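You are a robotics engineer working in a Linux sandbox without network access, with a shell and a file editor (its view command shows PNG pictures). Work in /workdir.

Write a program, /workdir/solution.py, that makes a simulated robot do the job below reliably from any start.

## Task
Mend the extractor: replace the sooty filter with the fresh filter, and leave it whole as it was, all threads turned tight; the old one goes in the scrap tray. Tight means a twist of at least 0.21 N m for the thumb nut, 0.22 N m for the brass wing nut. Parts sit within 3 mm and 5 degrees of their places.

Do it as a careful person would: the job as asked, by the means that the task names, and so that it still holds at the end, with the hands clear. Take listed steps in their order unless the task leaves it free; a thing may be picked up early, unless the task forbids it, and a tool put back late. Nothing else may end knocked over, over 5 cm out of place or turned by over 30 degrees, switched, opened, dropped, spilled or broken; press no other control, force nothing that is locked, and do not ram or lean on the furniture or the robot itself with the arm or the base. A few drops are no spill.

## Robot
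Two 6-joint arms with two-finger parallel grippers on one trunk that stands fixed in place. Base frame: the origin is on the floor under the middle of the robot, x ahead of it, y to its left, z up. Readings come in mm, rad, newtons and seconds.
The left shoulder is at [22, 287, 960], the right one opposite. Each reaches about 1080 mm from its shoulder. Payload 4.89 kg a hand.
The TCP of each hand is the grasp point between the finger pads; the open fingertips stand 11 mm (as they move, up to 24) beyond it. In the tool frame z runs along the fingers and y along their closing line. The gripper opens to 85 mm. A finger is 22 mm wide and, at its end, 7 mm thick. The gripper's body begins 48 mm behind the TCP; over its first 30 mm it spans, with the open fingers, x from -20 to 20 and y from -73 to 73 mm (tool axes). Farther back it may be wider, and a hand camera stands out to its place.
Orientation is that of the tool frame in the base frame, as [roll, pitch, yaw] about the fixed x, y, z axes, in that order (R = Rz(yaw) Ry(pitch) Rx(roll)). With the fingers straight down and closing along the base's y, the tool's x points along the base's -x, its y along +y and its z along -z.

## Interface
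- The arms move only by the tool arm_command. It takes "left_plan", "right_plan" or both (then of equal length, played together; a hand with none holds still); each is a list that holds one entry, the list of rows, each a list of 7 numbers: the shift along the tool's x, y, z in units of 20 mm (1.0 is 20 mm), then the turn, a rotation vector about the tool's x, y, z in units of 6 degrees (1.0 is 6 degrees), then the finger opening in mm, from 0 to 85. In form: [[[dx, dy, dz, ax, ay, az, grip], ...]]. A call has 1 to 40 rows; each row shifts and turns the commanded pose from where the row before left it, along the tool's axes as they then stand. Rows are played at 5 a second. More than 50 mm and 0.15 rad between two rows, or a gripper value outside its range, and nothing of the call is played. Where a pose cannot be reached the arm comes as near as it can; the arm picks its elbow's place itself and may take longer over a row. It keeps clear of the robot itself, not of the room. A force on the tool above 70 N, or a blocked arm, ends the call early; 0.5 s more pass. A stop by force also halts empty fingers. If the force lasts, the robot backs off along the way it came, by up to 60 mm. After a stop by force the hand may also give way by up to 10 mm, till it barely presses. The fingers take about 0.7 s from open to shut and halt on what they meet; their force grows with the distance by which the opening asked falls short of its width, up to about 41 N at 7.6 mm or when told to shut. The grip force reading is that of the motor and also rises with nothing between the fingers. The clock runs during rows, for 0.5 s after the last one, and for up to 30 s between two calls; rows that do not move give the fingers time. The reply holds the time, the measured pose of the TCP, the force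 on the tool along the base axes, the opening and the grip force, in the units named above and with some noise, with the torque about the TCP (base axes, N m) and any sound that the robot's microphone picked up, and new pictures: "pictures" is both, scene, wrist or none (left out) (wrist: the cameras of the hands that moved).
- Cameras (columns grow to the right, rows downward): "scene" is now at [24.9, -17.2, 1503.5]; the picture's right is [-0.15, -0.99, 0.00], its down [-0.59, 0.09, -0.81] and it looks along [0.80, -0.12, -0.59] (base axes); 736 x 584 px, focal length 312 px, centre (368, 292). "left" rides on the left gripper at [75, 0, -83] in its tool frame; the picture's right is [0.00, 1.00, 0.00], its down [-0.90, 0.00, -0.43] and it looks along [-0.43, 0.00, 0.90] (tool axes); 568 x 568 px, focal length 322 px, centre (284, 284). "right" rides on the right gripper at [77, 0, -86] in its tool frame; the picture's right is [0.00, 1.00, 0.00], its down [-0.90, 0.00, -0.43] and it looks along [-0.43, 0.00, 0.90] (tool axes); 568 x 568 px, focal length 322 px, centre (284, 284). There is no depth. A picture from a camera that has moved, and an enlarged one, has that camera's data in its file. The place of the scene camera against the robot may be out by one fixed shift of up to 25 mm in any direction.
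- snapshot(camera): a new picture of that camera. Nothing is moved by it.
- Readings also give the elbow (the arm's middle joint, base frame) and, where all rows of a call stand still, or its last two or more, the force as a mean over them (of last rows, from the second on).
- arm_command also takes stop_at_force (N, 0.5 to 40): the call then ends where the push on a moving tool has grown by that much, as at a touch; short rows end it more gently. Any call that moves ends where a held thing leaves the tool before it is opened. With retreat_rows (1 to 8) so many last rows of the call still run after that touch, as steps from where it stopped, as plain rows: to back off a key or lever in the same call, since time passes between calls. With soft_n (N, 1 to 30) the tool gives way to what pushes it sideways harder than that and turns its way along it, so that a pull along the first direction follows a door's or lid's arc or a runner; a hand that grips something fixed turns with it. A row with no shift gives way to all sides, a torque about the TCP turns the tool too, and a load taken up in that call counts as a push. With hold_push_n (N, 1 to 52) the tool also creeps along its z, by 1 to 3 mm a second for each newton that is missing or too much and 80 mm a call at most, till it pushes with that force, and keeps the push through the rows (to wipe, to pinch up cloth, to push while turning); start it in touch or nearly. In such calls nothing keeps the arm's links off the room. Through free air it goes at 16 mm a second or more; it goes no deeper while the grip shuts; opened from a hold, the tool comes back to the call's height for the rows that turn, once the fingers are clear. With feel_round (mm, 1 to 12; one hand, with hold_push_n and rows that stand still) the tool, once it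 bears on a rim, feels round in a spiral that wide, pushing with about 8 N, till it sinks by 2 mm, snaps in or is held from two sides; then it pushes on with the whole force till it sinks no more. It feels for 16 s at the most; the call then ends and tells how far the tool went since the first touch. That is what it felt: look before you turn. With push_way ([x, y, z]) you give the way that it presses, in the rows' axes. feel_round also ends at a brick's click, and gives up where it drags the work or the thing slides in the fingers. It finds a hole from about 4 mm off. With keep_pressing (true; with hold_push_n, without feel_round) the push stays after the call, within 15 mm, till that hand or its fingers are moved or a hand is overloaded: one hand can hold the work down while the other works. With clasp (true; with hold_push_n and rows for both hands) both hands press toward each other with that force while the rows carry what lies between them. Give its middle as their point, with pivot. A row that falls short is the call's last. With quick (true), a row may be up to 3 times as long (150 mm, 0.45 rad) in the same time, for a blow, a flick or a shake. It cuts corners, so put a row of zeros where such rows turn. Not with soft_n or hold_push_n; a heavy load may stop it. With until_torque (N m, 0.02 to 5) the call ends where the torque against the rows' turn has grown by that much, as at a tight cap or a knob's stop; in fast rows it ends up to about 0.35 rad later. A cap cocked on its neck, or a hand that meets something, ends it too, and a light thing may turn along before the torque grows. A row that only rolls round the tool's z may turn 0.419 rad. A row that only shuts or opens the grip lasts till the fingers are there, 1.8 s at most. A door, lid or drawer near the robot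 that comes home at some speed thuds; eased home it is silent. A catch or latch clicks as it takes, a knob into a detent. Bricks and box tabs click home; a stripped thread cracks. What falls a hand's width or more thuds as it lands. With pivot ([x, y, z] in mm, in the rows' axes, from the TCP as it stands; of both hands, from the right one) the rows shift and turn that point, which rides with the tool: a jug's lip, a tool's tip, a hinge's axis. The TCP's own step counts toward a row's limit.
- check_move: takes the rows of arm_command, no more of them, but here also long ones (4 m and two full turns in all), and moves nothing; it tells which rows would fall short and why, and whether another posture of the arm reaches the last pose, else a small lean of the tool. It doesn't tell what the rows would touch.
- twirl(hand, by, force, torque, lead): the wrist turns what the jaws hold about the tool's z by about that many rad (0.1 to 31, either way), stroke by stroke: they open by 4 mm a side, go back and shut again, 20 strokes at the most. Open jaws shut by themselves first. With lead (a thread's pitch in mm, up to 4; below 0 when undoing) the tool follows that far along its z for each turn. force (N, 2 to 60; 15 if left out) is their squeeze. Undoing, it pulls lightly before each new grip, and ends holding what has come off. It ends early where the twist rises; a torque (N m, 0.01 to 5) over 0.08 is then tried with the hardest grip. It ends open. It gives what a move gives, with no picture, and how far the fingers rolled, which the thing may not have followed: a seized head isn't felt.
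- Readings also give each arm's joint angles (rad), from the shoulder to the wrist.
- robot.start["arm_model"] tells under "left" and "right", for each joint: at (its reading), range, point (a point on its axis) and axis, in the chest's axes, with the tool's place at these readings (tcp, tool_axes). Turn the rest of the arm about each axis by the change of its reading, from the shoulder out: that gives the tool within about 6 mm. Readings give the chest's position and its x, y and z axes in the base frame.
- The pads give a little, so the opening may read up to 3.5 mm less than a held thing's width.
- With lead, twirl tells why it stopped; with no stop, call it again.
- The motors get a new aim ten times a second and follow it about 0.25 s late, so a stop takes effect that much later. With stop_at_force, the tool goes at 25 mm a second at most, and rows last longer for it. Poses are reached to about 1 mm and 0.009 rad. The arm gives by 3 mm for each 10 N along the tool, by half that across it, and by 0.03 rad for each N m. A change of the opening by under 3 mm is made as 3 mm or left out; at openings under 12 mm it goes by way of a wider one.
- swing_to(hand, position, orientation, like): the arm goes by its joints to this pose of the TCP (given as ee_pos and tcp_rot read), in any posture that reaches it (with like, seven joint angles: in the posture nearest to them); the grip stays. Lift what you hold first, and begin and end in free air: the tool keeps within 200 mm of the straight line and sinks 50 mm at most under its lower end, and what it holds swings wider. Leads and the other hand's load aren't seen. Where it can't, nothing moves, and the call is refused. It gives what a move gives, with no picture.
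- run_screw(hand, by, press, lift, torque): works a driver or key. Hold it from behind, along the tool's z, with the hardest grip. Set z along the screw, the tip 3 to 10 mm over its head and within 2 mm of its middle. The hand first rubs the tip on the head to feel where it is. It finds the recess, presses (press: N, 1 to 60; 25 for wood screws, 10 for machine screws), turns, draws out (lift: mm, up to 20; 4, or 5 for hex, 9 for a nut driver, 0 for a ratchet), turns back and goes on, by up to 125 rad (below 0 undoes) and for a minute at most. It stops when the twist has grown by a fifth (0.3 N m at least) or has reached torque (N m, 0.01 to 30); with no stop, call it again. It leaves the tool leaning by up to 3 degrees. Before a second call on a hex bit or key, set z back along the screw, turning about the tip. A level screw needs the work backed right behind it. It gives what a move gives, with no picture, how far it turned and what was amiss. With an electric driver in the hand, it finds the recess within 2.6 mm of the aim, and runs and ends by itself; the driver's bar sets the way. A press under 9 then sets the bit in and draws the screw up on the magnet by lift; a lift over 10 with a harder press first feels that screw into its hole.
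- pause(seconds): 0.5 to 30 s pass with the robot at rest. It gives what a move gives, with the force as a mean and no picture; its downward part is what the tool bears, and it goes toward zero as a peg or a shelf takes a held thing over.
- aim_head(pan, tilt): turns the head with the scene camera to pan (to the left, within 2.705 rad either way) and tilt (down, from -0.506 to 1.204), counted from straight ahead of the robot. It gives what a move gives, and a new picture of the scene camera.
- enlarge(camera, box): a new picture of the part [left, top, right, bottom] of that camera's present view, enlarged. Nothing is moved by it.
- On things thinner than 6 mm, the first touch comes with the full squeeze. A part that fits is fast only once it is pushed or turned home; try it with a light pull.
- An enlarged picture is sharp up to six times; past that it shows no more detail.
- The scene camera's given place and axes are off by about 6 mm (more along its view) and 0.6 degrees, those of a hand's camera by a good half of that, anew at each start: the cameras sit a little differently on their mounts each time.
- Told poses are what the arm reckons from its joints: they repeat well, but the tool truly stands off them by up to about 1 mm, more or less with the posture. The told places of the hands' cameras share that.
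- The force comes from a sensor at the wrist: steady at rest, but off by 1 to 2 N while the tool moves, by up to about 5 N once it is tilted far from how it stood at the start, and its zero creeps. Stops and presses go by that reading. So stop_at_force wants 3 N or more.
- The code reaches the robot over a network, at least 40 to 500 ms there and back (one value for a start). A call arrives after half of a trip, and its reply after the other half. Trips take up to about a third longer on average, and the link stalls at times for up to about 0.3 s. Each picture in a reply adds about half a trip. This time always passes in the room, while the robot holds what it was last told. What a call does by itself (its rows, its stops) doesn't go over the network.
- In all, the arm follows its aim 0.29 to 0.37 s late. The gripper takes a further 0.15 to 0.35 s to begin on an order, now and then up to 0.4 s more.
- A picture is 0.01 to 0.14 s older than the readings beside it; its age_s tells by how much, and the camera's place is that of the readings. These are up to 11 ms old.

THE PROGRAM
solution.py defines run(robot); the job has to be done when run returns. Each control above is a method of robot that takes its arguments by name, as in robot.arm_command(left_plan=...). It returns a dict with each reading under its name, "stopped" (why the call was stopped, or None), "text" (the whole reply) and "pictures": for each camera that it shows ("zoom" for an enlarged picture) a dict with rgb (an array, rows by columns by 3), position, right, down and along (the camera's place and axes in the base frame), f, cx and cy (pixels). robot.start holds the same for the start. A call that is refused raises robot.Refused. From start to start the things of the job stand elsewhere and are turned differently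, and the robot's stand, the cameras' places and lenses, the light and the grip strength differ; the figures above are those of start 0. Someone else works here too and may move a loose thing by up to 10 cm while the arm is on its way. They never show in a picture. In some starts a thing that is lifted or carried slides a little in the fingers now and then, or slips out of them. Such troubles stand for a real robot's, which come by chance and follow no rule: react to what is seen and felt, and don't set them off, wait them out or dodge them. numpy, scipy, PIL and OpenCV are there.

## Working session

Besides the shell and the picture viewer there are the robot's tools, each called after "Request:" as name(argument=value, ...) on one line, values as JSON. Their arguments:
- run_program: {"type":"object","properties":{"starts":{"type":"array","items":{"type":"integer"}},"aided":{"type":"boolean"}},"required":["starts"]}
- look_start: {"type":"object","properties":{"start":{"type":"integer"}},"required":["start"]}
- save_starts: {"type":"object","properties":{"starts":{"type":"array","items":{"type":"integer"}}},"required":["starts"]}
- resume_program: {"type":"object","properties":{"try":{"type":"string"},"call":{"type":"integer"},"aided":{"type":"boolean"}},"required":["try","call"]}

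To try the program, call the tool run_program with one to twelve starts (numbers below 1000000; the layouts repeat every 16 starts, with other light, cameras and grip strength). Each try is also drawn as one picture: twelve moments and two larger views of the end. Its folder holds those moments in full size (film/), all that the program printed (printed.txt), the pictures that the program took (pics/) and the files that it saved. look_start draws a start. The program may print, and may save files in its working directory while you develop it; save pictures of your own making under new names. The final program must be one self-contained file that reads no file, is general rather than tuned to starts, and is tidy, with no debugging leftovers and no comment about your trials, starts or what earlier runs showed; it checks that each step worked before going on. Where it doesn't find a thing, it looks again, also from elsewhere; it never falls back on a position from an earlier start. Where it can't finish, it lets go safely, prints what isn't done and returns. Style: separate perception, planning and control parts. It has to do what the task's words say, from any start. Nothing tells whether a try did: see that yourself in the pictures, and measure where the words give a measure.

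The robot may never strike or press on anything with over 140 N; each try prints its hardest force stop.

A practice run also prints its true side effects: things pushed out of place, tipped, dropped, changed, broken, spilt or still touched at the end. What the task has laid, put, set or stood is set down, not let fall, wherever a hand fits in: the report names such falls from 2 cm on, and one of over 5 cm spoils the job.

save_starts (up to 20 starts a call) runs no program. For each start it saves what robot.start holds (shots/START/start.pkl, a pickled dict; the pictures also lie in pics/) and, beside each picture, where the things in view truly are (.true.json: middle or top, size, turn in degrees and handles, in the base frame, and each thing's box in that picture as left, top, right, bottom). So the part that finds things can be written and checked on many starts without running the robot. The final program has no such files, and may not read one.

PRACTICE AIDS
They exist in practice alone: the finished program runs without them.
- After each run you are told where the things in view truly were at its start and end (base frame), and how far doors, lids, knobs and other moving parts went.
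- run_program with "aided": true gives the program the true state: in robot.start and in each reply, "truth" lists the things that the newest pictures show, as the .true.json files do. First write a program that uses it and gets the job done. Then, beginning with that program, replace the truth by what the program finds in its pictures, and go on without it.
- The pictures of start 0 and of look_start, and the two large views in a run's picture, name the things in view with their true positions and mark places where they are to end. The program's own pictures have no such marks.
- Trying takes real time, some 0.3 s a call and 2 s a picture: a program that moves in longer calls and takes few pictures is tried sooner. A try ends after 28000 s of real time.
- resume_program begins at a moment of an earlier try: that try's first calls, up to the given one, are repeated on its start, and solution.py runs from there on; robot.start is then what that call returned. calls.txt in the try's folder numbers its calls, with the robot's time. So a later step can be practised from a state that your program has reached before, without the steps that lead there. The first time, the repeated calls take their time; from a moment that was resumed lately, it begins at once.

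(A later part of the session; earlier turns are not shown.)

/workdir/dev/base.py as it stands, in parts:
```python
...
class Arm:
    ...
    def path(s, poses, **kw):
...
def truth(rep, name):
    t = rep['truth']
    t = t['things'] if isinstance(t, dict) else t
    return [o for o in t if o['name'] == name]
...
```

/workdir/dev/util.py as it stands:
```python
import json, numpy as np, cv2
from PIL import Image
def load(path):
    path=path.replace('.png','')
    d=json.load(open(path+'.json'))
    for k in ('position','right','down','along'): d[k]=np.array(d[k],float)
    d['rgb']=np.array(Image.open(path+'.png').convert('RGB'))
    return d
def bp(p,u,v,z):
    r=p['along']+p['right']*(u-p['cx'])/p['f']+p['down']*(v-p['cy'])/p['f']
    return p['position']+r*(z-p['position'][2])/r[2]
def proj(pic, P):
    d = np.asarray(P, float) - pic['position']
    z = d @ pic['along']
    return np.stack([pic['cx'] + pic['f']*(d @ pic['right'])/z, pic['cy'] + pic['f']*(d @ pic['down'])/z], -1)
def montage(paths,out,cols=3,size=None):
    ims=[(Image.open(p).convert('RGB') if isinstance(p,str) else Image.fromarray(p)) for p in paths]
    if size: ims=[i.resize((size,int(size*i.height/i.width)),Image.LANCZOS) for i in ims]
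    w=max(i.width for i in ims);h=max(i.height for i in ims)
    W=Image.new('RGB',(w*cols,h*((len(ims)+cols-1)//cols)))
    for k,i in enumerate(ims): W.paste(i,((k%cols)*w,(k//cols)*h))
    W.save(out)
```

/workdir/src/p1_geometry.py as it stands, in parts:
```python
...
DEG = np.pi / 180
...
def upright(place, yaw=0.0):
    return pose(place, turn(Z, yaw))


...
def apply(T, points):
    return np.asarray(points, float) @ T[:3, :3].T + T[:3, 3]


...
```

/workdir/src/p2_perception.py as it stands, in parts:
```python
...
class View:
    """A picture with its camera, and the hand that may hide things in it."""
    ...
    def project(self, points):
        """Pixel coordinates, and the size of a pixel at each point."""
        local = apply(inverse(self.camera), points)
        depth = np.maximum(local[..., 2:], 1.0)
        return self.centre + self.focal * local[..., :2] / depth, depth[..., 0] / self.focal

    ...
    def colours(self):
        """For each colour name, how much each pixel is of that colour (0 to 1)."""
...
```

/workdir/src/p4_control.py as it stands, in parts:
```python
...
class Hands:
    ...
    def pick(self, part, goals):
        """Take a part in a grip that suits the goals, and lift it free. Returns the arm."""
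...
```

```bash
cd /workdir; cat src/p4_control.py src/p5_job.py
```

```text
# =============================================================================
# Control
# =============================================================================

class Arm:
    """One arm: its readings, its camera, what it holds, and its motions."""

    def __init__(self, robot, side):
        self.robot, self.side = robot, side
        self.opening, self.part, self.load = 85, None, None
        self.note(robot.start)
        self.aim = self.pose
        self.camera = Camera(robot, self)

    def note(self, reply):
        def reading(name):
            return np.array(reply[f'{self.side}_{name}'], float)

        self.pose = pose(reading('ee_pos'), Rotation.from_euler('xyz', reading('tcp_rot')).as_matrix())
        self.force = reading('mean force' if f'{self.side}_mean force' in reply else 'wrist_force')
        self.torque, self.width = reading('torque'), float(reading('grip_width'))

    def play(self, poses, opening=None, **options):
        """Pass through poses, one to a row. Returns why the robot stopped early, or None."""
        self.opening = self.opening if opening is None else opening
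        for first in range(0, len(poses), 40):
            rows = []
            for T in poses[first:first + 40]:
                step = inverse(self.aim) @ T
                shift = step[:3, 3].round(1)
                rows.append([*shift / 20, *Rotation.from_matrix(step[:3, :3]).as_rotvec() / (6 * DEG), self.opening])
                self.aim = pose(apply(self.aim, shift), T[:3, :3])
            reply = self.robot.arm_command(**{f'{self.side}_plan': [np.array(rows).tolist()]}, **options)
            self.note(reply)
            if reply['stopped'] or 'short' in reply['text'] or 'feel_round' in options:
                self.aim = self.pose
            if self.part and self.width < self.part.kind.width - 6:
                part = self.let_go_of('lost')
                raise Trouble(f'the {part.name} slipped out of the fingers')
            if reply['stopped']:
                return reply['stopped']
        return None

    def follow(self, poses, opening=None, **options):
        """Play poses from where the unloaded tool truly is, and come to rest."""
        self.aim = self.pose
        return self.play(poses + poses[-1:], opening, **options)

    def move(self, target, step=30.0, **options):
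        return self.follow(line(self.pose, target, step), **options)

    def grip(self, opening):
        self.play([self.aim] * 3, opening)

    def take(self, part, part_pose):
        self.part, self.load = part, Body(part.shape, inverse(self.pose) @ part_pose)
        part.state = 'held'

    def let_go_of(self, state):
        part = self.part
        part.pose, part.state = self.pose @ self.load.pose, state
        self.part = self.load = None
        return part

    def lower(self, tool, catch, depth):
        """Go down till a touch, slowly from the height `catch` over a pose to `depth` below it. Returns the height."""
        if self.pose[2, 3] < tool[2, 3] + catch + 8 or not self.move(shifted(tool, (catch + 5) * Z), 5, stop_at_force=8):
            if not self.move(shifted(tool, -depth * Z), 2, stop_at_force=4):
                return -np.inf
        return self.pose[2, 3] - tool[2, 3]

    def feel_in(self, width):
        """Press a held part down and feel round till it sinks over its pins."""
        self.play([self.aim] * 2, hold_push_n=6, feel_round=width, push_way=(-self.pose[2, :3]).tolist())


class Turner:
    """Turns a nut stroke by stroke, with a hand that stands round it with open fingers."""
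    FIRM, ENOUGH = 0.45, 0.3

    def __init__(self, world, arm, nut, window):
        self.world, self.arm, self.nut, self.window = world, arm, nut, window
        self.pivot, self.angle = place_of(nut.pose)[:2], window.entry
        self.idle_readings = []
        self.expected_yaw, self.stalls = yaw_of(nut.pose), -1

    @property
    def height(self):
        return self.nut.pose[2, 3] - self.world.seat_of(self.nut)[2, 3]

    def tool(self, angle, climb=0.0):
        return self.window.tool((*self.pivot, self.nut.pose[2, 3] + climb), angle)

    def swing(self, angle, step, opening, rest=0, **options):
        count = int(abs(angle - self.angle) / step) + 1
        climb = 0 if opening else self.window.way * (angle - self.angle) * PITCH / (2 * np.pi)
        poses = [self.tool(self.angle + share * (angle - self.angle), share * climb)
                 for share in np.arange(1 if opening or self.arm.opening == 0 else 0, count + 1) / count]
        stopped = self.arm.play(poses + poses[-1:] * rest, opening, **options)
        turned = self.window.way * (head_of(self.arm.pose) - self.window.start) - angle
        self.angle = angle + wrap(turned + np.pi / 2) - np.pi / 2 if stopped else angle
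        return stopped

    def reading(self):
        return np.array([self.arm.force, self.arm.torque]) @ self.arm.pose[:3, :3]

    def effort(self):
        """The force on the hand, and the twist that it puts on the nut."""
        force, torque = (self.reading() - np.mean(self.idle_readings[-6:], 0)) @ self.arm.pose[:3, :3].T
        lever = (place_of(self.arm.pose) - (*self.pivot, 0)) / 1000
        return force, -self.window.way * (torque + np.cross(lever, force))[2]

    def count(self, angle):
        """Note that the nut has turned by an angle."""
        height = np.clip(self.height + angle * PITCH / (2 * np.pi), 0, self.nut.kind.lead + 1.5)
        self.nut.pose = shifted(swung(self.nut.pose, place_of(self.nut.pose), angle), (height - self.height) * Z)

    def look_at_wings(self):
        seen = look_at(self.arm.camera, self.nut, self.world.things(but=self.nut), 6)
        yaw = self.expected_yaw + (0 if seen is None else wrap(yaw_of(seen) - self.expected_yaw, np.pi))
        turned = wrap(yaw - yaw_of(self.nut.pose))
        self.count(turned)
        self.stalls = self.stalls + 1 if self.window.way * turned < 5 * DEG else 0
        if self.stalls > 2:
            raise Trouble(f'the {self.nut.name} does not turn')

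    def centre_on_thread(self, first):
        """Shift the pivot the way that eases the sideways force after a stroke."""
        along, later = (turn(Z, self.window.start + self.window.way * angle)[:2, 0] for angle in (first, self.angle))
        strain = 4.0 * (np.eye(2) - np.outer(later, along))
        step = np.linalg.solve(strain.T @ strain + 16 * np.eye(2), strain.T @ self.effort()[0][:2])
        self.pivot = self.pivot + np.clip(step, -0.7, 0.7)

    def stroke(self, **options):
        """Open, go back, shut and turn. Returns whether the grip is on the nut's hub, and whether the turn was stopped."""
        arm, kind = self.arm, self.nut.kind
        arm.play([self.tool(self.angle)] * 3, kind.opening)
        self.idle_readings.append(self.reading())
        if gap_between(arm.aim, arm.pose) > 1.2:
            arm.aim = arm.pose
        first, last = 0, self.window.width
        if kind is WING_KIND:
            self.look_at_wings()
            near_seat = self.window.way < 0 and self.height < 1
            first, last, self.expected_yaw = self.window.stroke(yaw_of(self.nut.pose), near_seat)
        if self.swing(first, 22 * DEG, kind.opening, quick=True):
            raise Trouble(f'the hand met something beside the {self.nut.name}')
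        stopped = self.swing(last, 8 * DEG, 0, 3, **options)
        if arm.width < kind.width - 6 or (stopped and not options):
            raise Trouble(f'the grip on the {self.nut.name} failed')
        if kind is WING_KIND:
            self.expected_yaw -= self.window.way * (last - self.angle)
        else:
            self.count(self.window.way * (self.angle - first))
        if not stopped and abs(self.effort()[1]) < 0.15:
            self.centre_on_thread(first)
        return arm.width < kind.width + 3, bool(stopped)

    def comes_off(self):
        """Pull lightly; a nut that is off its thread stays in the hand."""
        tool = self.tool(self.angle)
        if self.arm.play([shifted(tool, z * Z) for z in (*range(1, 7), *range(8, 22, 2))], stop_at_force=4.5):
            self.arm.play(line(self.arm.aim, tool, 2))
            return False
        self.arm.take(self.nut, self.arm.pose @ inverse(self.window.grip))
        return True

    def stroke_limit(self):
        return int(10 * 2 * np.pi / (0.7 * self.window.width))

    def undo(self):
        for _ in range(self.stroke_limit()):
            on_hub, _ = self.stroke()
            if on_hub and self.height > self.nut.kind.lead and self.comes_off():
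                return
        raise Trouble(f'the {self.nut.name} does not come off')

    def steady_twist(self):
        twists = [self.effort()[1]]
        while len(twists) < 3 and np.mean(twists) > self.ENOUGH:
            self.arm.play([self.arm.aim] * 2)
            twists.append(self.effort()[1])
        return np.mean(twists)

    def nip_up(self):
        """Turn on in small steps while the nut resists. Returns the greatest twist."""
        twists = [self.steady_twist()]
        while max(twists) < self.FIRM and self.angle < self.window.width and (len(twists) < 4 or max(twists[-3:]) > 0.12):
            self.swing(self.angle + 4 * DEG, 5 * DEG, 0, 2)
            self.expected_yaw += self.window.way * 4 * DEG
            twists.append(self.steady_twist())
        return max(twists)

    def do_up(self):
        """Returns the twist with which the nut was turned tight."""
        firm_strokes = 0
        for _ in range(self.stroke_limit()):
            _, stopped = self.stroke(until_torque=0.2)
            twist = self.nip_up() if stopped or self.effort()[1] > 0.15 else 0
            firm_strokes += twist > self.ENOUGH
            if twist >= self.FIRM or firm_strokes == 2:
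                return twist
        raise Trouble(f'the {self.nut.name} does not come tight')


class Hands:
    """What the two arms can do with the things of the world."""

    def __init__(self, robot):
        self.arms = {side: Arm(robot, side) for side in SIDES}
        self.scene = Camera(robot)
        self.world = None

    def holder_of(self, part):
        return next((arm for arm in self.arms.values() if arm.part is part), None)

    def travel(self, arm, target, opening=None):
        for other in self.arms.values():
            if other is not arm and gap_between(target, home(arm.side)) > 1:
                self.rest(other)
        width = round(max(arm.width, opening or 0))
        route = plan_route(self.world.obstacles(), arm.side, arm.pose, target, min(width, 85), arm.load)
        if arm.follow(route, opening) or gap_between(arm.pose, target) > 12:
            raise Trouble(f'the {arm.side} hand was held up on its way')

    def rest(self, arm):
        if gap_between(arm.pose, home(arm.side)) > 20:
            self.travel(arm, home(arm.side))

    def in_sight(self, arm, but):
        """The known things that may hide another from a hand's camera."""
        return self.world.things(but) + ([Body(arm.load.shape, arm.pose @ arm.load.pose)] if arm.load else [])

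    def vantages(self, arm, place, radius):
        """Yield one camera after another that shows the surroundings of a place."""
        yield arm.camera
        self.rest(arm)
        yield self.scene
        around = [turn(Z, angle)[:, 0] for angle in np.arange(5) * 0.4 * np.pi]
        for count, spot in enumerate([place] + [place + 0.6 * radius * way for way in around]):
            for looker in [arm] + [other for other in self.arms.values() if other is not arm and not arm.part]:
                tools = viewpoints(self.world, looker.side, spot, 340)
                if tools:
                    self.travel(looker, tools[count % min(3, len(tools))])
                    yield looker.camera
                    break

    def find(self, body, arm, radius, name):
        for camera in self.vantages(arm, body.middle, radius):
            found = hunt(camera, body, self.in_sight(arm, but=body), radius)
            if found is not None:
                return found
        raise Trouble(f'the {name} is nowhere to be seen')

    def confirm(self, body, arm, name):
        """Look at a thing from where the hand is. False if it is not where it was thought to be."""
        found = look_at(arm.camera, body, self.in_sight(arm, but=body))
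        agrees = found is not None and gap_between(found, body.pose) < 4 and (
            body.shape.is_round or abs(wrap(yaw_of(found) - yaw_of(body.pose))) < 12 * DEG)
        if body is not self.world.housing and getattr(body, 'state', 'loose') != 'loose' and not agrees:
            self.confirm(self.world.housing, arm, 'housing')
        elif found is None:
            found = self.find(body, arm, 130, name)
        if body is self.world.housing:
            self.world.move_housing(found)
        elif found is not None:
            body.pose = found
        return agrees

    def approach(self, arm, part, grip):
        """Bring open fingers round a part, as seen now. False if the part is not where it was thought to be."""
        self.travel(arm, backed(part.pose @ grip), part.kind.opening)
        if not self.confirm(part, arm, part.name):
            return False
        arm.move(backed(part.pose @ grip, 30), 10)
        if arm.move(part.pose @ grip, 4, stop_at_force=5):
            raise Trouble(f'the fingers met something at the {part.name}')
        seen = look_at(arm.camera, part, self.world.things(but=part), 6)
        if seen is None or gap_between(seen, part.pose) > 4:
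            self.draw_back(arm)
            return False
        part.pose = seen
        return True

    def draw_back(self, arm):
        arm.move(backed(arm.pose), 12)

    def pick(self, part, goals):
        """Take a part in a grip that suits the goals, and lift it free. Returns the arm."""
        for _ in range(5):
            plan = plan_grasp(self.world, part, goals())
            if plan is None:
                raise Trouble(f'no hand can take the {part.name} to its place')
            arm, grip = self.arms[plan[0]], inverse(part.pose) @ plan[1]
            if self.approach(arm, part, grip):
                break
        else:
            raise Trouble(f'the {part.name} is not found again where it was seen')
        arm.move(part.pose @ grip)
        arm.grip(0)
        if abs(arm.width - part.kind.width) > 4:
            raise Trouble(f'the grip on the {part.name} failed')
        lift = lift_of(part, part.state == 'seated')
        arm.take(part, arm.pose @ inverse(grip))
        if arm.play(line(arm.aim, shifted(arm.aim, lift * Z), 5), stop_at_force=14):
            raise Trouble(f'the {part.name} sticks')
        return arm

    def check_load(self, arm):
        seen = look_at_load(arm.camera, arm.load)
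        if seen is not None:
            arm.load = Body(arm.load.shape, seen)

    def hover(self, arm, goals, target=None):
        """Carry the held part over a goal, which lies in or on the target if one is given. Returns the goal."""
        for _ in range(4):
            choice = goals()
            goal = plan_placing(self.world, arm.side, arm.part, arm.load.pose, choice)
            if goal is None:
                raise Trouble(f'the {arm.side} hand cannot bring the {arm.part.name} to its place')
            above = pose(lift_of(arm.part, choice.on_seat) * Z)
            self.travel(arm, above @ goal @ inverse(arm.load.pose))
            if target:
                on_target = inverse(target.pose) @ goal
                if not self.confirm(target, arm, f'place for the {arm.part.name}'):
                    continue
                goal = target.pose @ on_target
            self.check_load(arm)
            arm.move(above @ goal @ inverse(arm.load.pose), 10)
            return goal
        raise Trouble(f'the place for the {arm.part.name} is not found again where it was seen')

    def release(self, arm, state, part_pose):
        part = arm.let_go_of(state)
        part.pose = part_pose
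        arm.grip(part.kind.opening)
        self.draw_back(arm)
        if not self.confirm(part, arm, part.name):
            raise Trouble(f'the {part.name} did not stay where it was put')

    def set_down(self, arm, goals, target=None):
        goal = self.hover(arm, goals, target)
        height = arm.lower(goal @ inverse(arm.load.pose), 4, 7)
        if abs(height) > 7:
            raise Trouble(f'the {arm.part.name} found no footing')
        self.release(arm, 'loose', goal)

    def put_on(self, arm):
        """Lower the held part over its pin or pins on the extractor."""
        part, kind = arm.part, arm.part.kind
        goal = self.hover(arm, lambda: seat_goals(self.world, part), self.world.housing)
        tool = goal @ inverse(arm.load.pose)
        caught = kind.lead + min((kind.rim - kind.lead) / 2, 6)
        height = arm.lower(tool, kind.rim, 5 - kind.lead)
        if caught < height < kind.rim + 6:
            arm.feel_in(6 if kind is COWL_KIND else 4)
            height = arm.pose[2, 3] - tool[2, 3]
        if not kind.lead - 5 < height < caught:
            raise Trouble(f'the {part.name} did not go on')
        self.release(arm, 'seated', shifted(goal, kind.lead * Z))

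    def turner(self, nut, way):
        """Bring a hand round a nut that sits on its thread."""
        for _ in range(4):
            yaw, housing_yaw = yaw_of(nut.pose), yaw_of(self.world.housing.pose)
            if nut.kind is not WING_KIND:
                firm_yaws = []
            elif nut.pose[2, 3] < self.world.seat_of(nut)[2, 3] + 1.5:
                firm_yaws = [yaw, yaw + way * 8 * DEG]
            else:
                firm_yaws = [housing_yaw + nut.tight_yaw + angle * DEG for angle in (-5, 30)] if way < 0 else []
            window = plan_window(self.world, nut, way, firm_yaws)
            arm, height = self.arms[window.side], nut.pose[2, 3]
            if self.approach(arm, nut, inverse(nut.pose) @ window.tool(place_of(nut.pose), window.entry)):
                nut.state = 'screwed'
                if nut.tight_yaw is None:
                    nut.tight_yaw = yaw_of(nut.pose) - housing_yaw
                return Turner(self.world, arm, nut, window)
        raise Trouble(f'the {nut.name} is not found on its thread')

    def unscrew(self, nut):
        turner = self.turner(nut, 1)
        turner.undo()
        return turner.arm

    def screw_tight(self, nut):
        turner = self.turner(nut, -1)
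        twist = turner.do_up()
        turner.arm.grip(nut.kind.opening)
        self.draw_back(turner.arm)
        return twist


# =============================================================================
# The job
# =============================================================================

USUAL_WORK_PLACE = np.array([680.0, 0.0, 900.0])


class Job:
    def __init__(self, robot):
        self.hands = Hands(robot)
        self.world = None
        self.reserved = []

    def find_extractor(self):
        """Roughly, with the head camera."""
        scene = self.hands.scene
        for count, angle in enumerate(np.array([0, 0, 35, -35, 70, -70]) * DEG):
            guess = upright(turn(Z, angle) @ USUAL_WORK_PLACE)
            if count:
                scene.aim(place_of(guess))
            found = hunt(scene, Body(CLOSED_EXTRACTOR, guess), [], 400, (0, -50, 50))
            if found is not None:
                faces_robot = found[:2, 1] @ found[:2, 3] > 0
                return found if faces_robot else found @ upright((0, 0, 0), np.pi)
        raise Trouble('the extractor is nowhere to be seen')

    def measure_extractor(self, arm):
        """Closely, with a hand's camera, which is calibrated on the way."""
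        world = self.world
        extractor = Body(CLOSED_EXTRACTOR, world.housing.pose)
        for tool in viewpoints(world, arm.side, extractor.middle, 350)[:4]:
            self.hands.travel(arm, tool, 85)
            found = hunt(arm.camera, extractor, [], 60, (0, -20, 20)) if arm.camera.calibrate() else None
            if found is not None:
                return world.move_housing(found)
        raise Trouble(f'the {arm.side} camera does not show the extractor')

    def survey(self):
        hands = self.hands
        for arm in hands.arms.values():
            arm.move(home(arm.side))
        rough = self.find_extractor()
        world = self.world = hands.world = World(rough)
        for arm in hands.arms.values():
            self.measure_extractor(arm)
            hands.rest(arm)
        frame = world.housing.pose
        hands.scene.shift = hands.scene.shift + place_of(frame) - place_of(rough)
        world.bench = Bench(hands.scene.view(place_of(frame), 480), frame)
        tray, world.new_filter.pose = Body(TRAY, frame), frame
        for body, name in ((tray, 'scrap tray'), (world.new_filter, 'fresh filter')):
            found = hunt(hands.scene, body, world.things(), 420)
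            body.pose = hands.find(body, hands.arms['left'], 420, name) if found is None else found
            world.tray = tray
        world.new_filter.state = 'loose'
        self.reserved = [Body(COWL, parking_goals(world, world.cowl).poses[0])]

    def take_off(self, part):
        """Take a part off the extractor and set it on the bench, or in the scrap tray."""
        hands, world = self.hands, self.world
        is_scrap = part is world.old_filter

        def goals():
            return tray_goals(world) if is_scrap else parking_goals(world, part, self.reserved)

        if part is world.cowl:
            self.reserved = []
        arm = hands.holder_of(part) or (hands.unscrew(part) if part.state == 'screwed' else hands.pick(part, goals))
        hands.set_down(arm, goals, world.tray if is_scrap else None)

    def put_back(self, part):
        """Fit a part from the bench to the extractor; turn it tight if it is a nut."""
        hands, world = self.hands, self.world
        if part.state in ('loose', 'held'):
            hands.put_on(hands.holder_of(part) or hands.pick(part, lambda: seat_goals(world, part)))
        if part.kind.lead:
            print(f'The {part.name} is tight at {hands.screw_tight(part):.2f} N m.')

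    def do(self):
        self.survey()
        world = self.world
        inner = [world.cowl, world.thumb_nut, world.lid]
        for part in [*world.wing_nuts, *inner, world.old_filter]:
            self.take_off(part)
        for part in [world.new_filter, *inner[::-1], *world.wing_nuts[::-1]]:
            self.put_back(part)
        for arm in self.hands.arms.values():
            self.hands.rest(arm)


def run(robot):
    try:
        Job(robot).do()
    except Trouble as trouble:
        print(f'Not done: {trouble}.')
```

```bash
cd /workdir; cat dev/hooks.py dev/lib.py; ls dev; cat dev/only_survey.py; ls runs/026_start100/ runs/026_start100/pics
```

```text
# ---- development hooks (not part of the final program) ----
import time as _time, pickle as _pickle, traceback as _tb, sys as _sys
np.set_printoptions(precision=1, suppress=True, linewidth=200)
_S = dict(clock=0, truth=[], calls=0, pics=0, t0=_time.time())
_NAMES = {id(HOUSING): ('extractor housing', 95.5), id(CLOSED_EXTRACTOR): ('intake cowl', 162), id(COWL): ('intake cowl', 86), id(FILTER): ('filter', 42.5),
          id(LID): ('filter lid', 8), id(THUMB_NUT): ('thumb nut', 9), id(WING_NUT): ('brass wing nut', 10.5), id(TRAY): ('scrap tray', 15)}
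def _log(*a): print('%6.1f #%d' % (_S['clock'], _S['calls']), *a, flush=True)
def _d(T): return '%s y%.0f t%.0f' % (T[:3, 3].round(1), yaw_of(T) / DEG, tilt_of(T) / DEG)
def _t(T): return '%s h%.0f l%.0f' % (T[:3, 3].round(1), head_of(T) / DEG % 360, np.degrees(np.arcsin(-T[2, 0])))
def _err(shape, T):
    if id(shape) not in _NAMES: return ''
    name, h = _NAMES[id(shape)]
    c = apply(T, (0, 0, h))
    os_ = [o for o in _S['truth'] if o['name'].endswith(name) and 'centre' in o]
    if not os_: return 'no truth'
    o = min(os_, key=lambda o: np.linalg.norm(o['centre'] - c))
    return 'ERR %s yaw %.0f truetilt %s' % (c - o['centre'], 0 if shape.is_round else wrap(yaw_of(T) - o['yaw'] * DEG, np.pi) / DEG, o['tilt'])
class _Robot:
    def __init__(s, r): s.r = r; s.start = r.start; s.Refused = r.Refused
    def __getattr__(s, name):
        f = getattr(s.r, name)
        def g(**k):
            rep = f(**k); _S['calls'] += 1; _S['clock'] = rep.get('clock', _S['clock'])
            if rep.get('pictures'):
                _S['pics'] += 1
                t = rep.get('truth', []); _S['truth'] = t['things'] if isinstance(t, dict) else t
            for l in rep['text'].split('\n'):
                if 'heard' in l or 'short' in l: _log('   !!', l[:150])
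            if rep.get('stopped') and not ('stop_at_force' in k or 'until_torque' in k) or 'left the tool' in str(rep.get('stopped')): _log('   !! stopped', rep['stopped'][:150])
            return rep
        return g
_search = search
def search(shape, guesses, view, radius, doubt, others=()):
    r = _search(shape, guesses, view, radius, doubt, others)
    caller = _sys._getframe(1).f_code.co_name + '<' + _sys._getframe(2).f_code.co_name
    line_ = '%s %s p%d sup %.2f %s %s' % (caller, _NAMES.get(id(shape), ('pads',))[0], _S['pics'], r.support, _d(r.pose), _err(shape, r.pose))
    if 'wings' in caller: _S['wing'] = 'p%d sup %.2f y%.0f z%.1f %s' % (_S['pics'], r.support, yaw_of(r.pose) / DEG, r.pose[2, 3], _err(shape, r.pose))
    else: _log('  ', line_)
    _S.setdefault('fits', []).append(dict(call=_S['calls'], caller=caller, name=_NAMES.get(id(shape), ('pads',))[0], camera=view.camera, hand=None if view.hand is None else view.hand.pose, guesses=guesses, pose=r.pose, support=r.support,
                                          others=[(_NAMES.get(id(o.shape), ('?',))[0], o.pose) for o in others], truth=_S['truth'], radius=radius, doubt=doubt, width=_S.get('width')))
    return r
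def _wrap(cls, name, before=None, after=None):
    f = getattr(cls, name)
    def g(*a, **k):
        if before: before(*a, **k)
        r = f(*a, **k)
        if after: after(r, *a, **k)
        return r
    setattr(cls, name, g)
_wrap(Camera, 'view', lambda s, *a: _S.update(width=s.arm.width if s.arm else None))
_wrap(Hands, 'travel', None, lambda r, s, arm, T, *a: _log('travel', arm.side, _t(T), 'off %.1f' % gap_between(arm.pose, T)))
_wrap(Arm, 'lower', None, lambda r, s, T, *a: _log('lower -> %.1f' % r, 'lat', (s.pose - T)[:2, 3], 'w', s.width))
_wrap(Arm, 'feel_in', lambda s, *a: _S.update(p=s.pose), lambda r, s, *a: _log('FEEL moved', (s.pose - _S['p'])[:3, 3], 'w', s.width))
_wrap(Job, 'take_off', lambda s, p: _log('=== take off', p.name, 'real %.0f' % (_time.time() - _S['t0'])))
_wrap(Job, 'put_back', lambda s, p: _log('=== put back', p.name, 'real %.0f' % (_time.time() - _S['t0'])))
_wrap(Turner, '__init__', lambda s, w, arm, nut, W: _log('window', W.side, 'start %.0f W %.0f' % (W.start / DEG, W.width / DEG), _t(arm.pose)))
_wrap(Turner, 'stroke', None, lambda r, s, **k: _log('  stroke h%.1f a%.0f w%.1f' % (s.height, s.angle / DEG, s.arm.width), 'STOP' * r[1], 'F', s.effort()[0], 'tw %.2f' % s.effort()[1], 'piv', s.pivot, 'st', s.stalls, _S.pop('wing', '')))
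_wrap(Turner, 'steady_twist', None, lambda r, s: _log('    nip a%.0f tw %.2f w %.1f' % (s.angle / DEG, r, s.arm.width), s.effort()[0]))
_wrap(Turner, 'comes_off', None, lambda r, s: _log('  pull', r))
_run = run
def run(robot):
    try: _run(_Robot(robot))
    except Exception: _tb.print_exc(file=_sys.stdout)
    _pickle.dump(_S.get('fits'), open('fits.pkl', 'wb'))
    _log('END real %.0f pics %d' % (_time.time() - _S['t0'], _S['pics']))
import sys, json, glob, os
sys.path.insert(0,'/workdir/dev')
for _f in sorted(glob.glob('/workdir/src/p*.py')): exec(compile(open(_f).read(),_f,'exec'))
from util import load, montage
np.set_printoptions(precision=2,suppress=True,linewidth=200)
def draw(view, bodies, others=(), img=None, col=(0,255,0), k=1):
    img=cv2.resize(view.rgb,None,fx=k,fy=k,interpolation=cv2.INTER_CUBIC) if img is None else img
    for b in bodies:
        P,_=outline(b,view,others)
        for u,v in view.project(apply(b.pose,P))[0]*k: cv2.circle(img,(int((u-.5)*16),int((v-.5)*16)),14,col,-1,cv2.LINE_AA,4)
    return img
def desc(T): return '%s yaw %.1f tilt %.1f'%(T[:3,3].round(2),yaw_of(T)/DEG,tilt_of(T)/DEG)
import pickle
SH={'extractor housing':HOUSING,'intake cowl':COWL,'filter':FILTER,'filter lid':LID,'thumb nut':THUMB_NUT,'brass wing nut':WING_NUT,'scrap tray':TRAY,'pads':OPEN_PADS}
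def fits(run):
    F=pickle.load(open(f'/workdir/runs/{run}/fits.pkl','rb'))
    pics=sorted(glob.glob(f'/workdir/runs/{run}/pics/*.json'))
    return F
def picture_of(run,f):
    """the saved picture whose told camera matches"""
    best=None
    for j in sorted(glob.glob(f'/workdir/runs/{run}/pics/*.json')):
        if 'true' in j: continue
        n=int(os.path.basename(j).split('_')[0])
        if n<=f['call']+f.get('skip',0): best=j
    return best[:-5]
base.py
col.py
e1.py
e10.py
e11.py
e12.py
e13.py
e14.py
e15.py
e16.py
e17.py
e2.py
e3.py
e4.py
e5.py
e6.py
e7.py
e8.py
e9.py
feas.py
hm.py
hooks.py
kin.py
lib.py
only_survey.py
t1.py
t2.py
t3.py
t4.py
t5.py
t6.py
t7.py
top.py
util.py
def _do(self):
    hands=self.hands
    for arm in hands.arms.values(): arm.move(home(arm.side))
    v=hands.scene.view(); T=_S['truth']; c=np.array([o for o in T if o['name']=='intake cowl'][0]['centre'])*[1,1,0]+[0,0,900]
    _pickle.dump(T,open('truth.pkl','wb'))
    hands.scene.view(c+[0,0,110],290); hands.scene.view(c,480)
    hands.scene.view(c+np.array([-152,152,15]),160)
    for o in T:
        if o['name']=='fresh filter': hands.scene.view(np.array(o['centre']),92)
    w=self.world=hands.world=World(upright(c,-45*DEG))
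    for arm in hands.arms.values():
        hands.travel(arm,viewpoints(w,arm.side,c+[0,0,124],350)[0],85); arm.camera.calibrate(); arm.camera.view()
        _pickle.dump((arm.camera.shift,arm.pose),open(arm.side+'.pkl','wb'))
Job.do=_do
runs/026_start100/:
calls.txt
film
film.png
fits.pkl
left.pkl
pics
printed.txt
right.pkl
solution.py
truth.pkl

runs/026_start100/pics:
000_left.json
000_left.png
000_right.json
000_right.png
000_scene.json
000_scene.png
004_scene.json
004_scene.png
005_zoom.json
005_zoom.png
006_zoom.json
006_zoom.png
007_zoom.json
007_zoom.png
008_zoom.json
008_zoom.png
011_zoom.json
011_zoom.png
012_left.json
012_left.png
017_zoom.json
017_zoom.png
018_right.json
018_right.png
```

```bash
cd /workdir; cat dev/util.py; for s in 100 101 102 103 105 106 108 109 110 111; do echo $s $(ls runs/026_start$s/pics/*.png | xargs -n1 basename | tr '\n' ' '); done; python -c "
import pickle;T=pickle.load(open('runs/026_start100/truth.pkl','rb'))
for o in T: print(o)"
```

```text
import json, numpy as np, cv2
from PIL import Image
def load(path):
    path=path.replace('.png','')
    d=json.load(open(path+'.json'))
    for k in ('position','right','down','along'): d[k]=np.array(d[k],float)
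    d['rgb']=np.array(Image.open(path+'.png').convert('RGB'))
    return d
def bp(p,u,v,z):
    r=p['along']+p['right']*(u-p['cx'])/p['f']+p['down']*(v-p['cy'])/p['f']
    return p['position']+r*(z-p['position'][2])/r[2]
def proj(pic, P):
    d = np.asarray(P, float) - pic['position']
    z = d @ pic['along']
    return np.stack([pic['cx'] + pic['f']*(d @ pic['right'])/z, pic['cy'] + pic['f']*(d @ pic['down'])/z], -1)
def montage(paths,out,cols=3,size=None):
    ims=[(Image.open(p).convert('RGB') if isinstance(p,str) else Image.fromarray(p)) for p in paths]
    if size: ims=[i.resize((size,int(size*i.height/i.width)),Image.LANCZOS) for i in ims]
    w=max(i.width for i in ims);h=max(i.height for i in ims)
    W=Image.new('RGB',(w*cols,h*((len(ims)+cols-1)//cols)))
    for k,i in enumerate(ims): W.paste(i,((k%cols)*w,(k//cols)*h))
    W.save(out)
100 000_left.png 000_right.png 000_scene.png 004_scene.png 005_zoom.png 006_zoom.png 007_zoom.png 008_zoom.png 011_zoom.png 012_left.png 017_zoom.png 018_right.png
101 000_left.png 000_right.png 000_scene.png 004_scene.png 005_zoom.png 006_zoom.png 007_zoom.png 008_zoom.png 011_zoom.png 012_left.png 016_zoom.png 017_right.png
102 000_left.png 000_right.png 000_scene.png 004_scene.png 005_zoom.png 006_zoom.png 007_zoom.png 008_zoom.png 011_zoom.png 012_left.png 016_zoom.png 017_right.png
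103 000_left.png 000_right.png 000_scene.png 004_scene.png 005_zoom.png 006_zoom.png 007_zoom.png 008_zoom.png 011_zoom.png 012_left.png 017_zoom.png 018_right.png
105 000_left.png 000_right.png 000_scene.png 004_scene.png 005_zoom.png 006_zoom.png 007_zoom.png 008_zoom.png 010_zoom.png 012_left.png 016_zoom.png 017_right.png
106 000_left.png 000_right.png 000_scene.png 004_scene.png 005_zoom.png 006_zoom.png 007_zoom.png 008_zoom.png 011_zoom.png 012_left.png 016_zoom.png 017_right.png
108 000_left.png 000_right.png 000_scene.png 004_scene.png 005_zoom.png 006_zoom.png 007_zoom.png 008_zoom.png 011_zoom.png 012_left.png 016_zoom.png 017_right.png
109 000_left.png 000_right.png 000_scene.png 004_scene.png 005_zoom.png 006_zoom.png 007_zoom.png 008_zoom.png 011_zoom.png 012_left.png 016_zoom.png 017_right.png
110 000_left.png 000_right.png 000_scene.png 004_scene.png 005_zoom.png 006_zoom.png 007_zoom.png 008_zoom.png 011_zoom.png 012_left.png 017_zoom.png 018_right.png
111 000_left.png 000_right.png 000_scene.png 004_scene.png 005_zoom.png 006_zoom.png 007_zoom.png 008_zoom.png 011_zoom.png 012_left.png 016_zoom.png 017_right.png
{'name': 'fresh filter', 'centre': [680.0, -147.0, 942.0], 'size': [58.0, 58.0, 85.0], 'yaw': 133.0, 'tilt': 0, 'foot_top_z': [900.0, 985.0]}
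{'name': 'intake cowl', 'centre': [769.0, 33.0, 1062.0], 'size': [196.0, 106.0, 172.0], 'yaw': -45.0, 'tilt': 0, 'foot_top_z': [976.0, 1148.0]}
{'name': 'brass wing nut', 'centre': [710.0, 92.0, 990.0], 'size': [36.0, 17.0, 21.0], 'yaw': -45.0, 'tilt': 0, 'foot_top_z': [980.0, 1001.0]}
{'name': 'brass wing nut', 'centre': [827.0, -26.0, 990.0], 'size': [36.0, 17.0, 21.0], 'yaw': -45.0, 'tilt': 0, 'foot_top_z': [980.0, 1001.0]}
{'name': 'fume scrap', 'top': [617.0, 185.0, 904.0], 'size': [109.0, 129.0], 'yaw': -45.0}
```

```bash
cd /workdir; python -c "
import sys;sys.path.insert(0,'dev')
from util import *
montage([f'runs/026_start{s}/pics/004_scene.png' for s in (100,101,102,103,105,106)],'pics/m1.png',3,620)
montage([f'runs/026_start{s}/pics/005_zoom.png' for s in (100,101,102,103,105,106)],'pics/m2.png',3,560)
"
```

```text
(no output)
```

View /workdir/pics/m1.png

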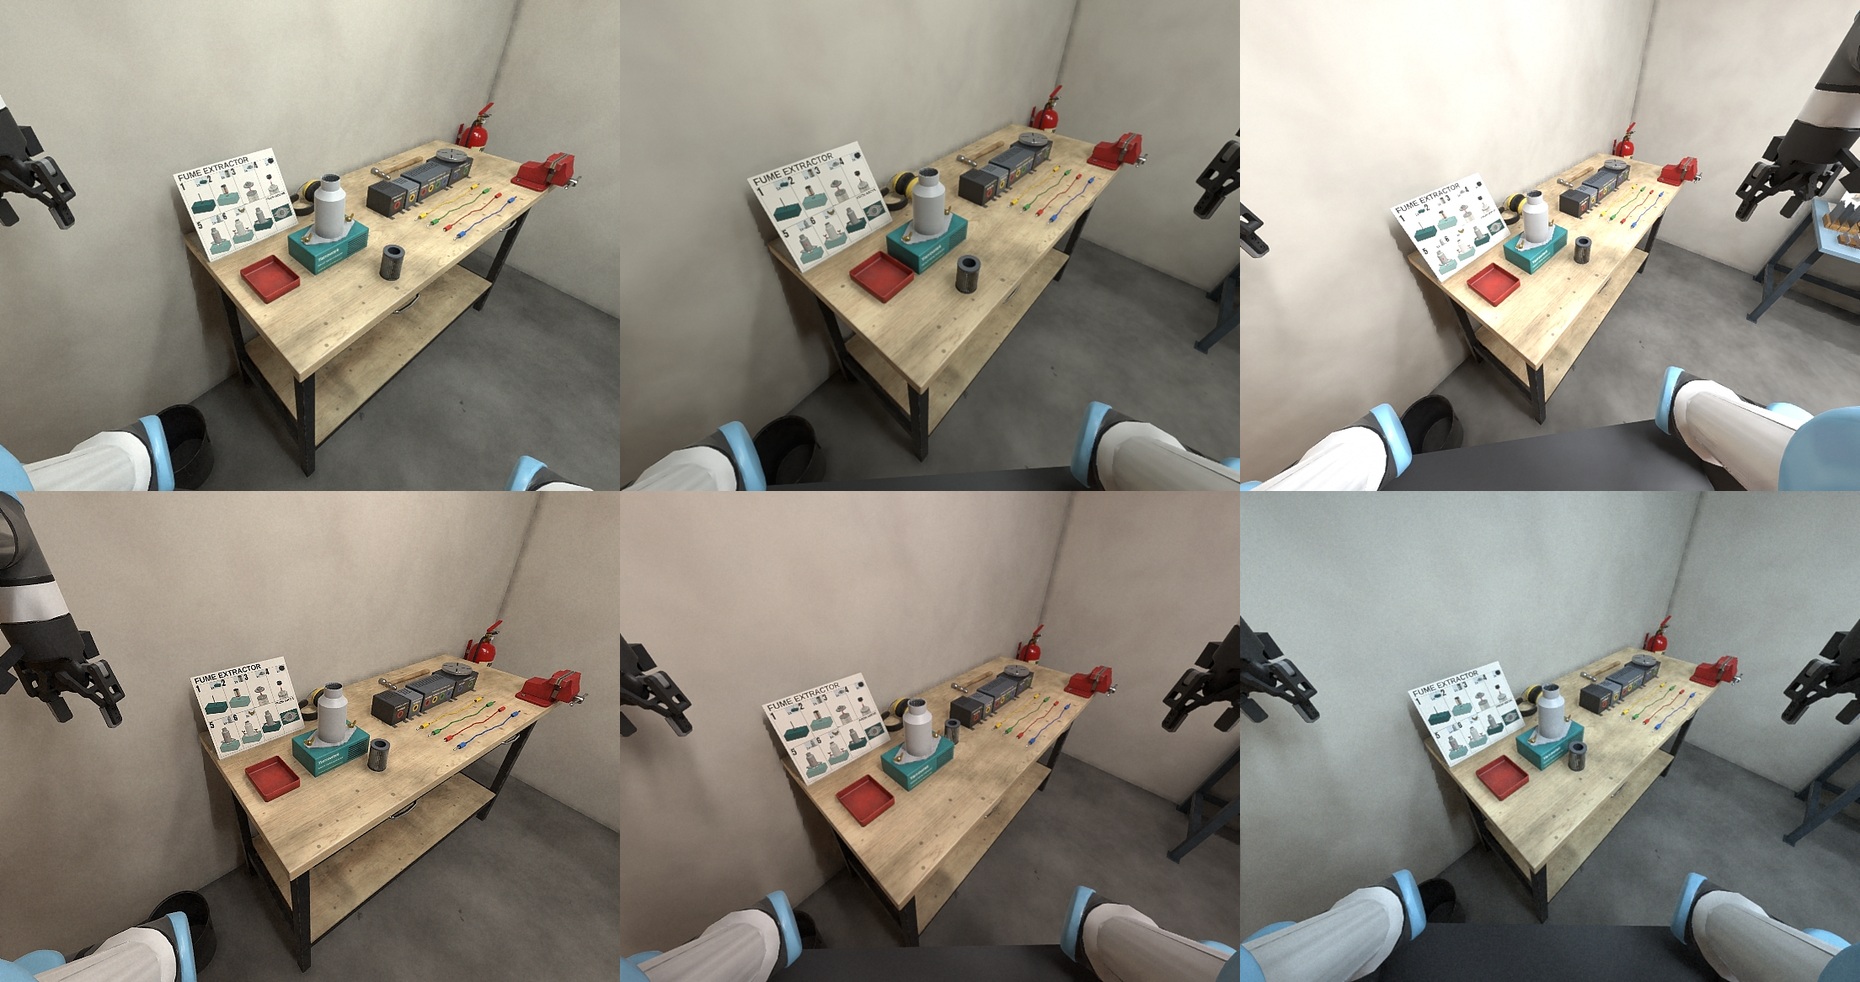

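View /workdir/pics/m2.png

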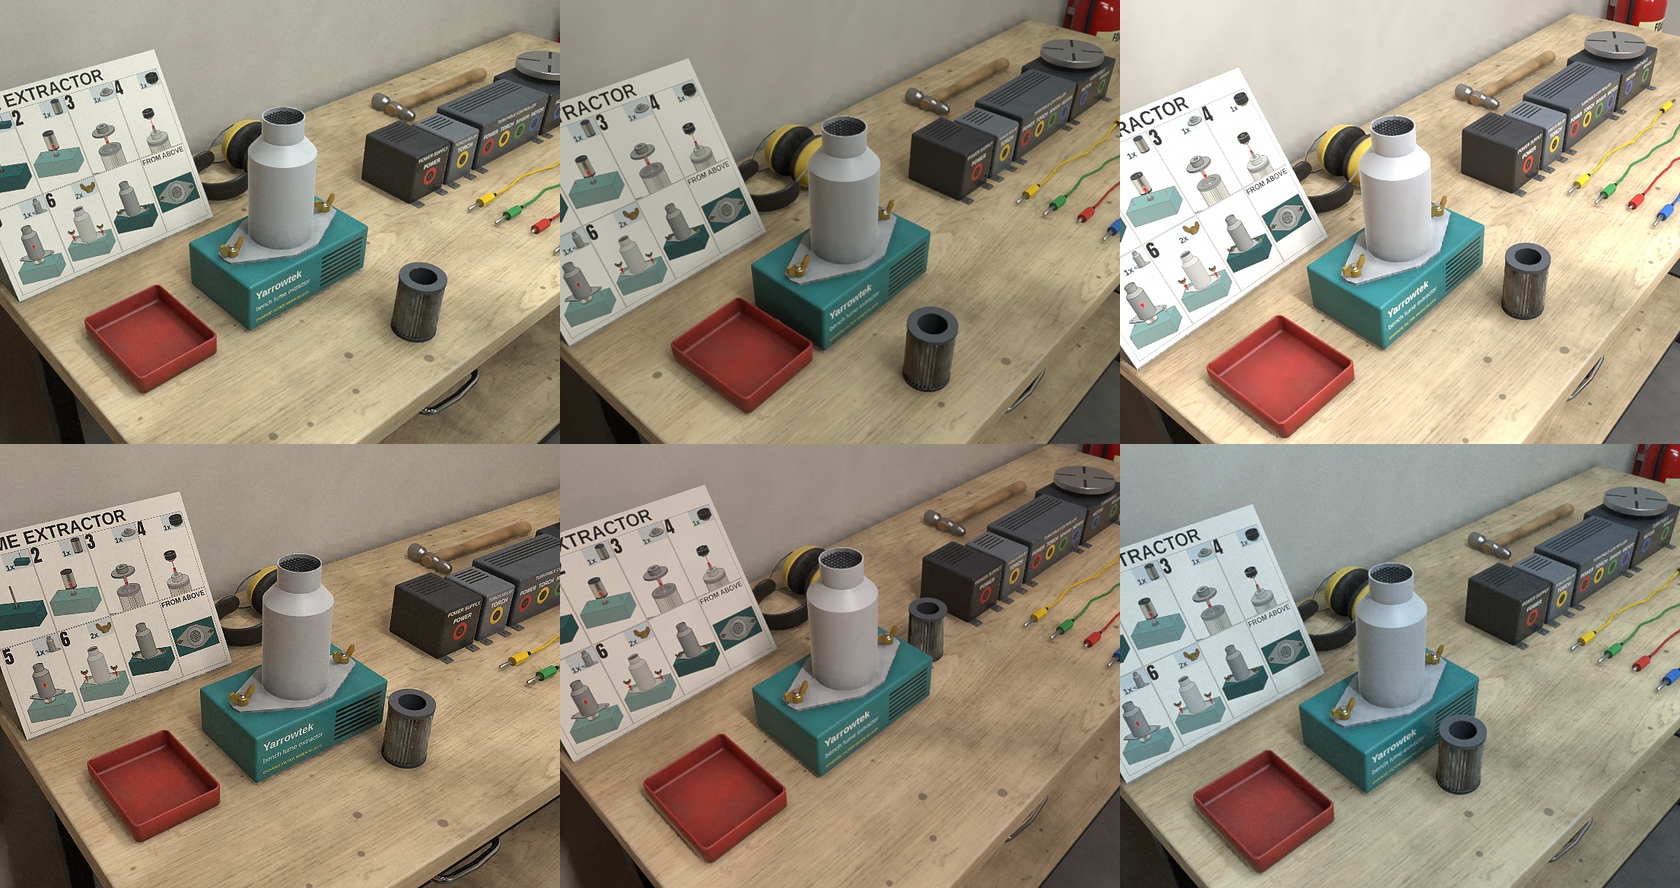

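```bash
cd /workdir; cat > dev/t8.py <<'E'
from lib import *
S=(100,101,102,103,105,106,108,109,110,111)
ims=[]
for s in S:
    T=pickle.load(open(f'/workdir/runs/026_start{s}/truth.pkl','rb'))
    c=np.array([o for o in T if o['name']=='intake cowl'][0]['centre'])*[1,1,0]+[0,0,900]
    frame=upright(c,-45*DEG)
    v=View(load(f'/workdir/runs/026_start{s}/pics/006_zoom'))
    C=4.0;SP=500
    xs,ys=np.meshgrid(*[np.arange(-SP,SP,C)+C/2]*2)
    px=v.project(apply(frame,np.dstack([xs,ys,0*xs])))[0]
    rgb=cv2.remap(v.rgb,px.astype(np.float32)-0.5,None,cv2.INTER_LINEAR)
    tone=np.log(cv2.GaussianBlur(rgb.astype(np.float32),(0,0),1.0)+15).mean(2)
    wood=pick(v.colours['wood'],px)>0.5
    near=wood&(np.hypot(xs,ys)<220)
    med=np.median(tone[near])
    g=np.hypot(cv2.Sobel(tone,cv2.CV_32F,1,0),cv2.Sobel(tone,cv2.CV_32F,0,1))/8
    ims+= [rgb[::-1].copy(), np.dstack([np.clip((tone-med+0.6)/0.9*255,0,255).astype(np.uint8)]*3)[::-1].copy(), np.dstack([np.clip(g*3000,0,255).astype(np.uint8)]*2+[(~wood*160).astype(np.uint8)])[::-1].copy()]
montage(ims,'/workdir/pics/m1.png',6,300)
E
cd dev && OMP_NUM_THREADS=1 python t8.py
```

```text
(no output)
```

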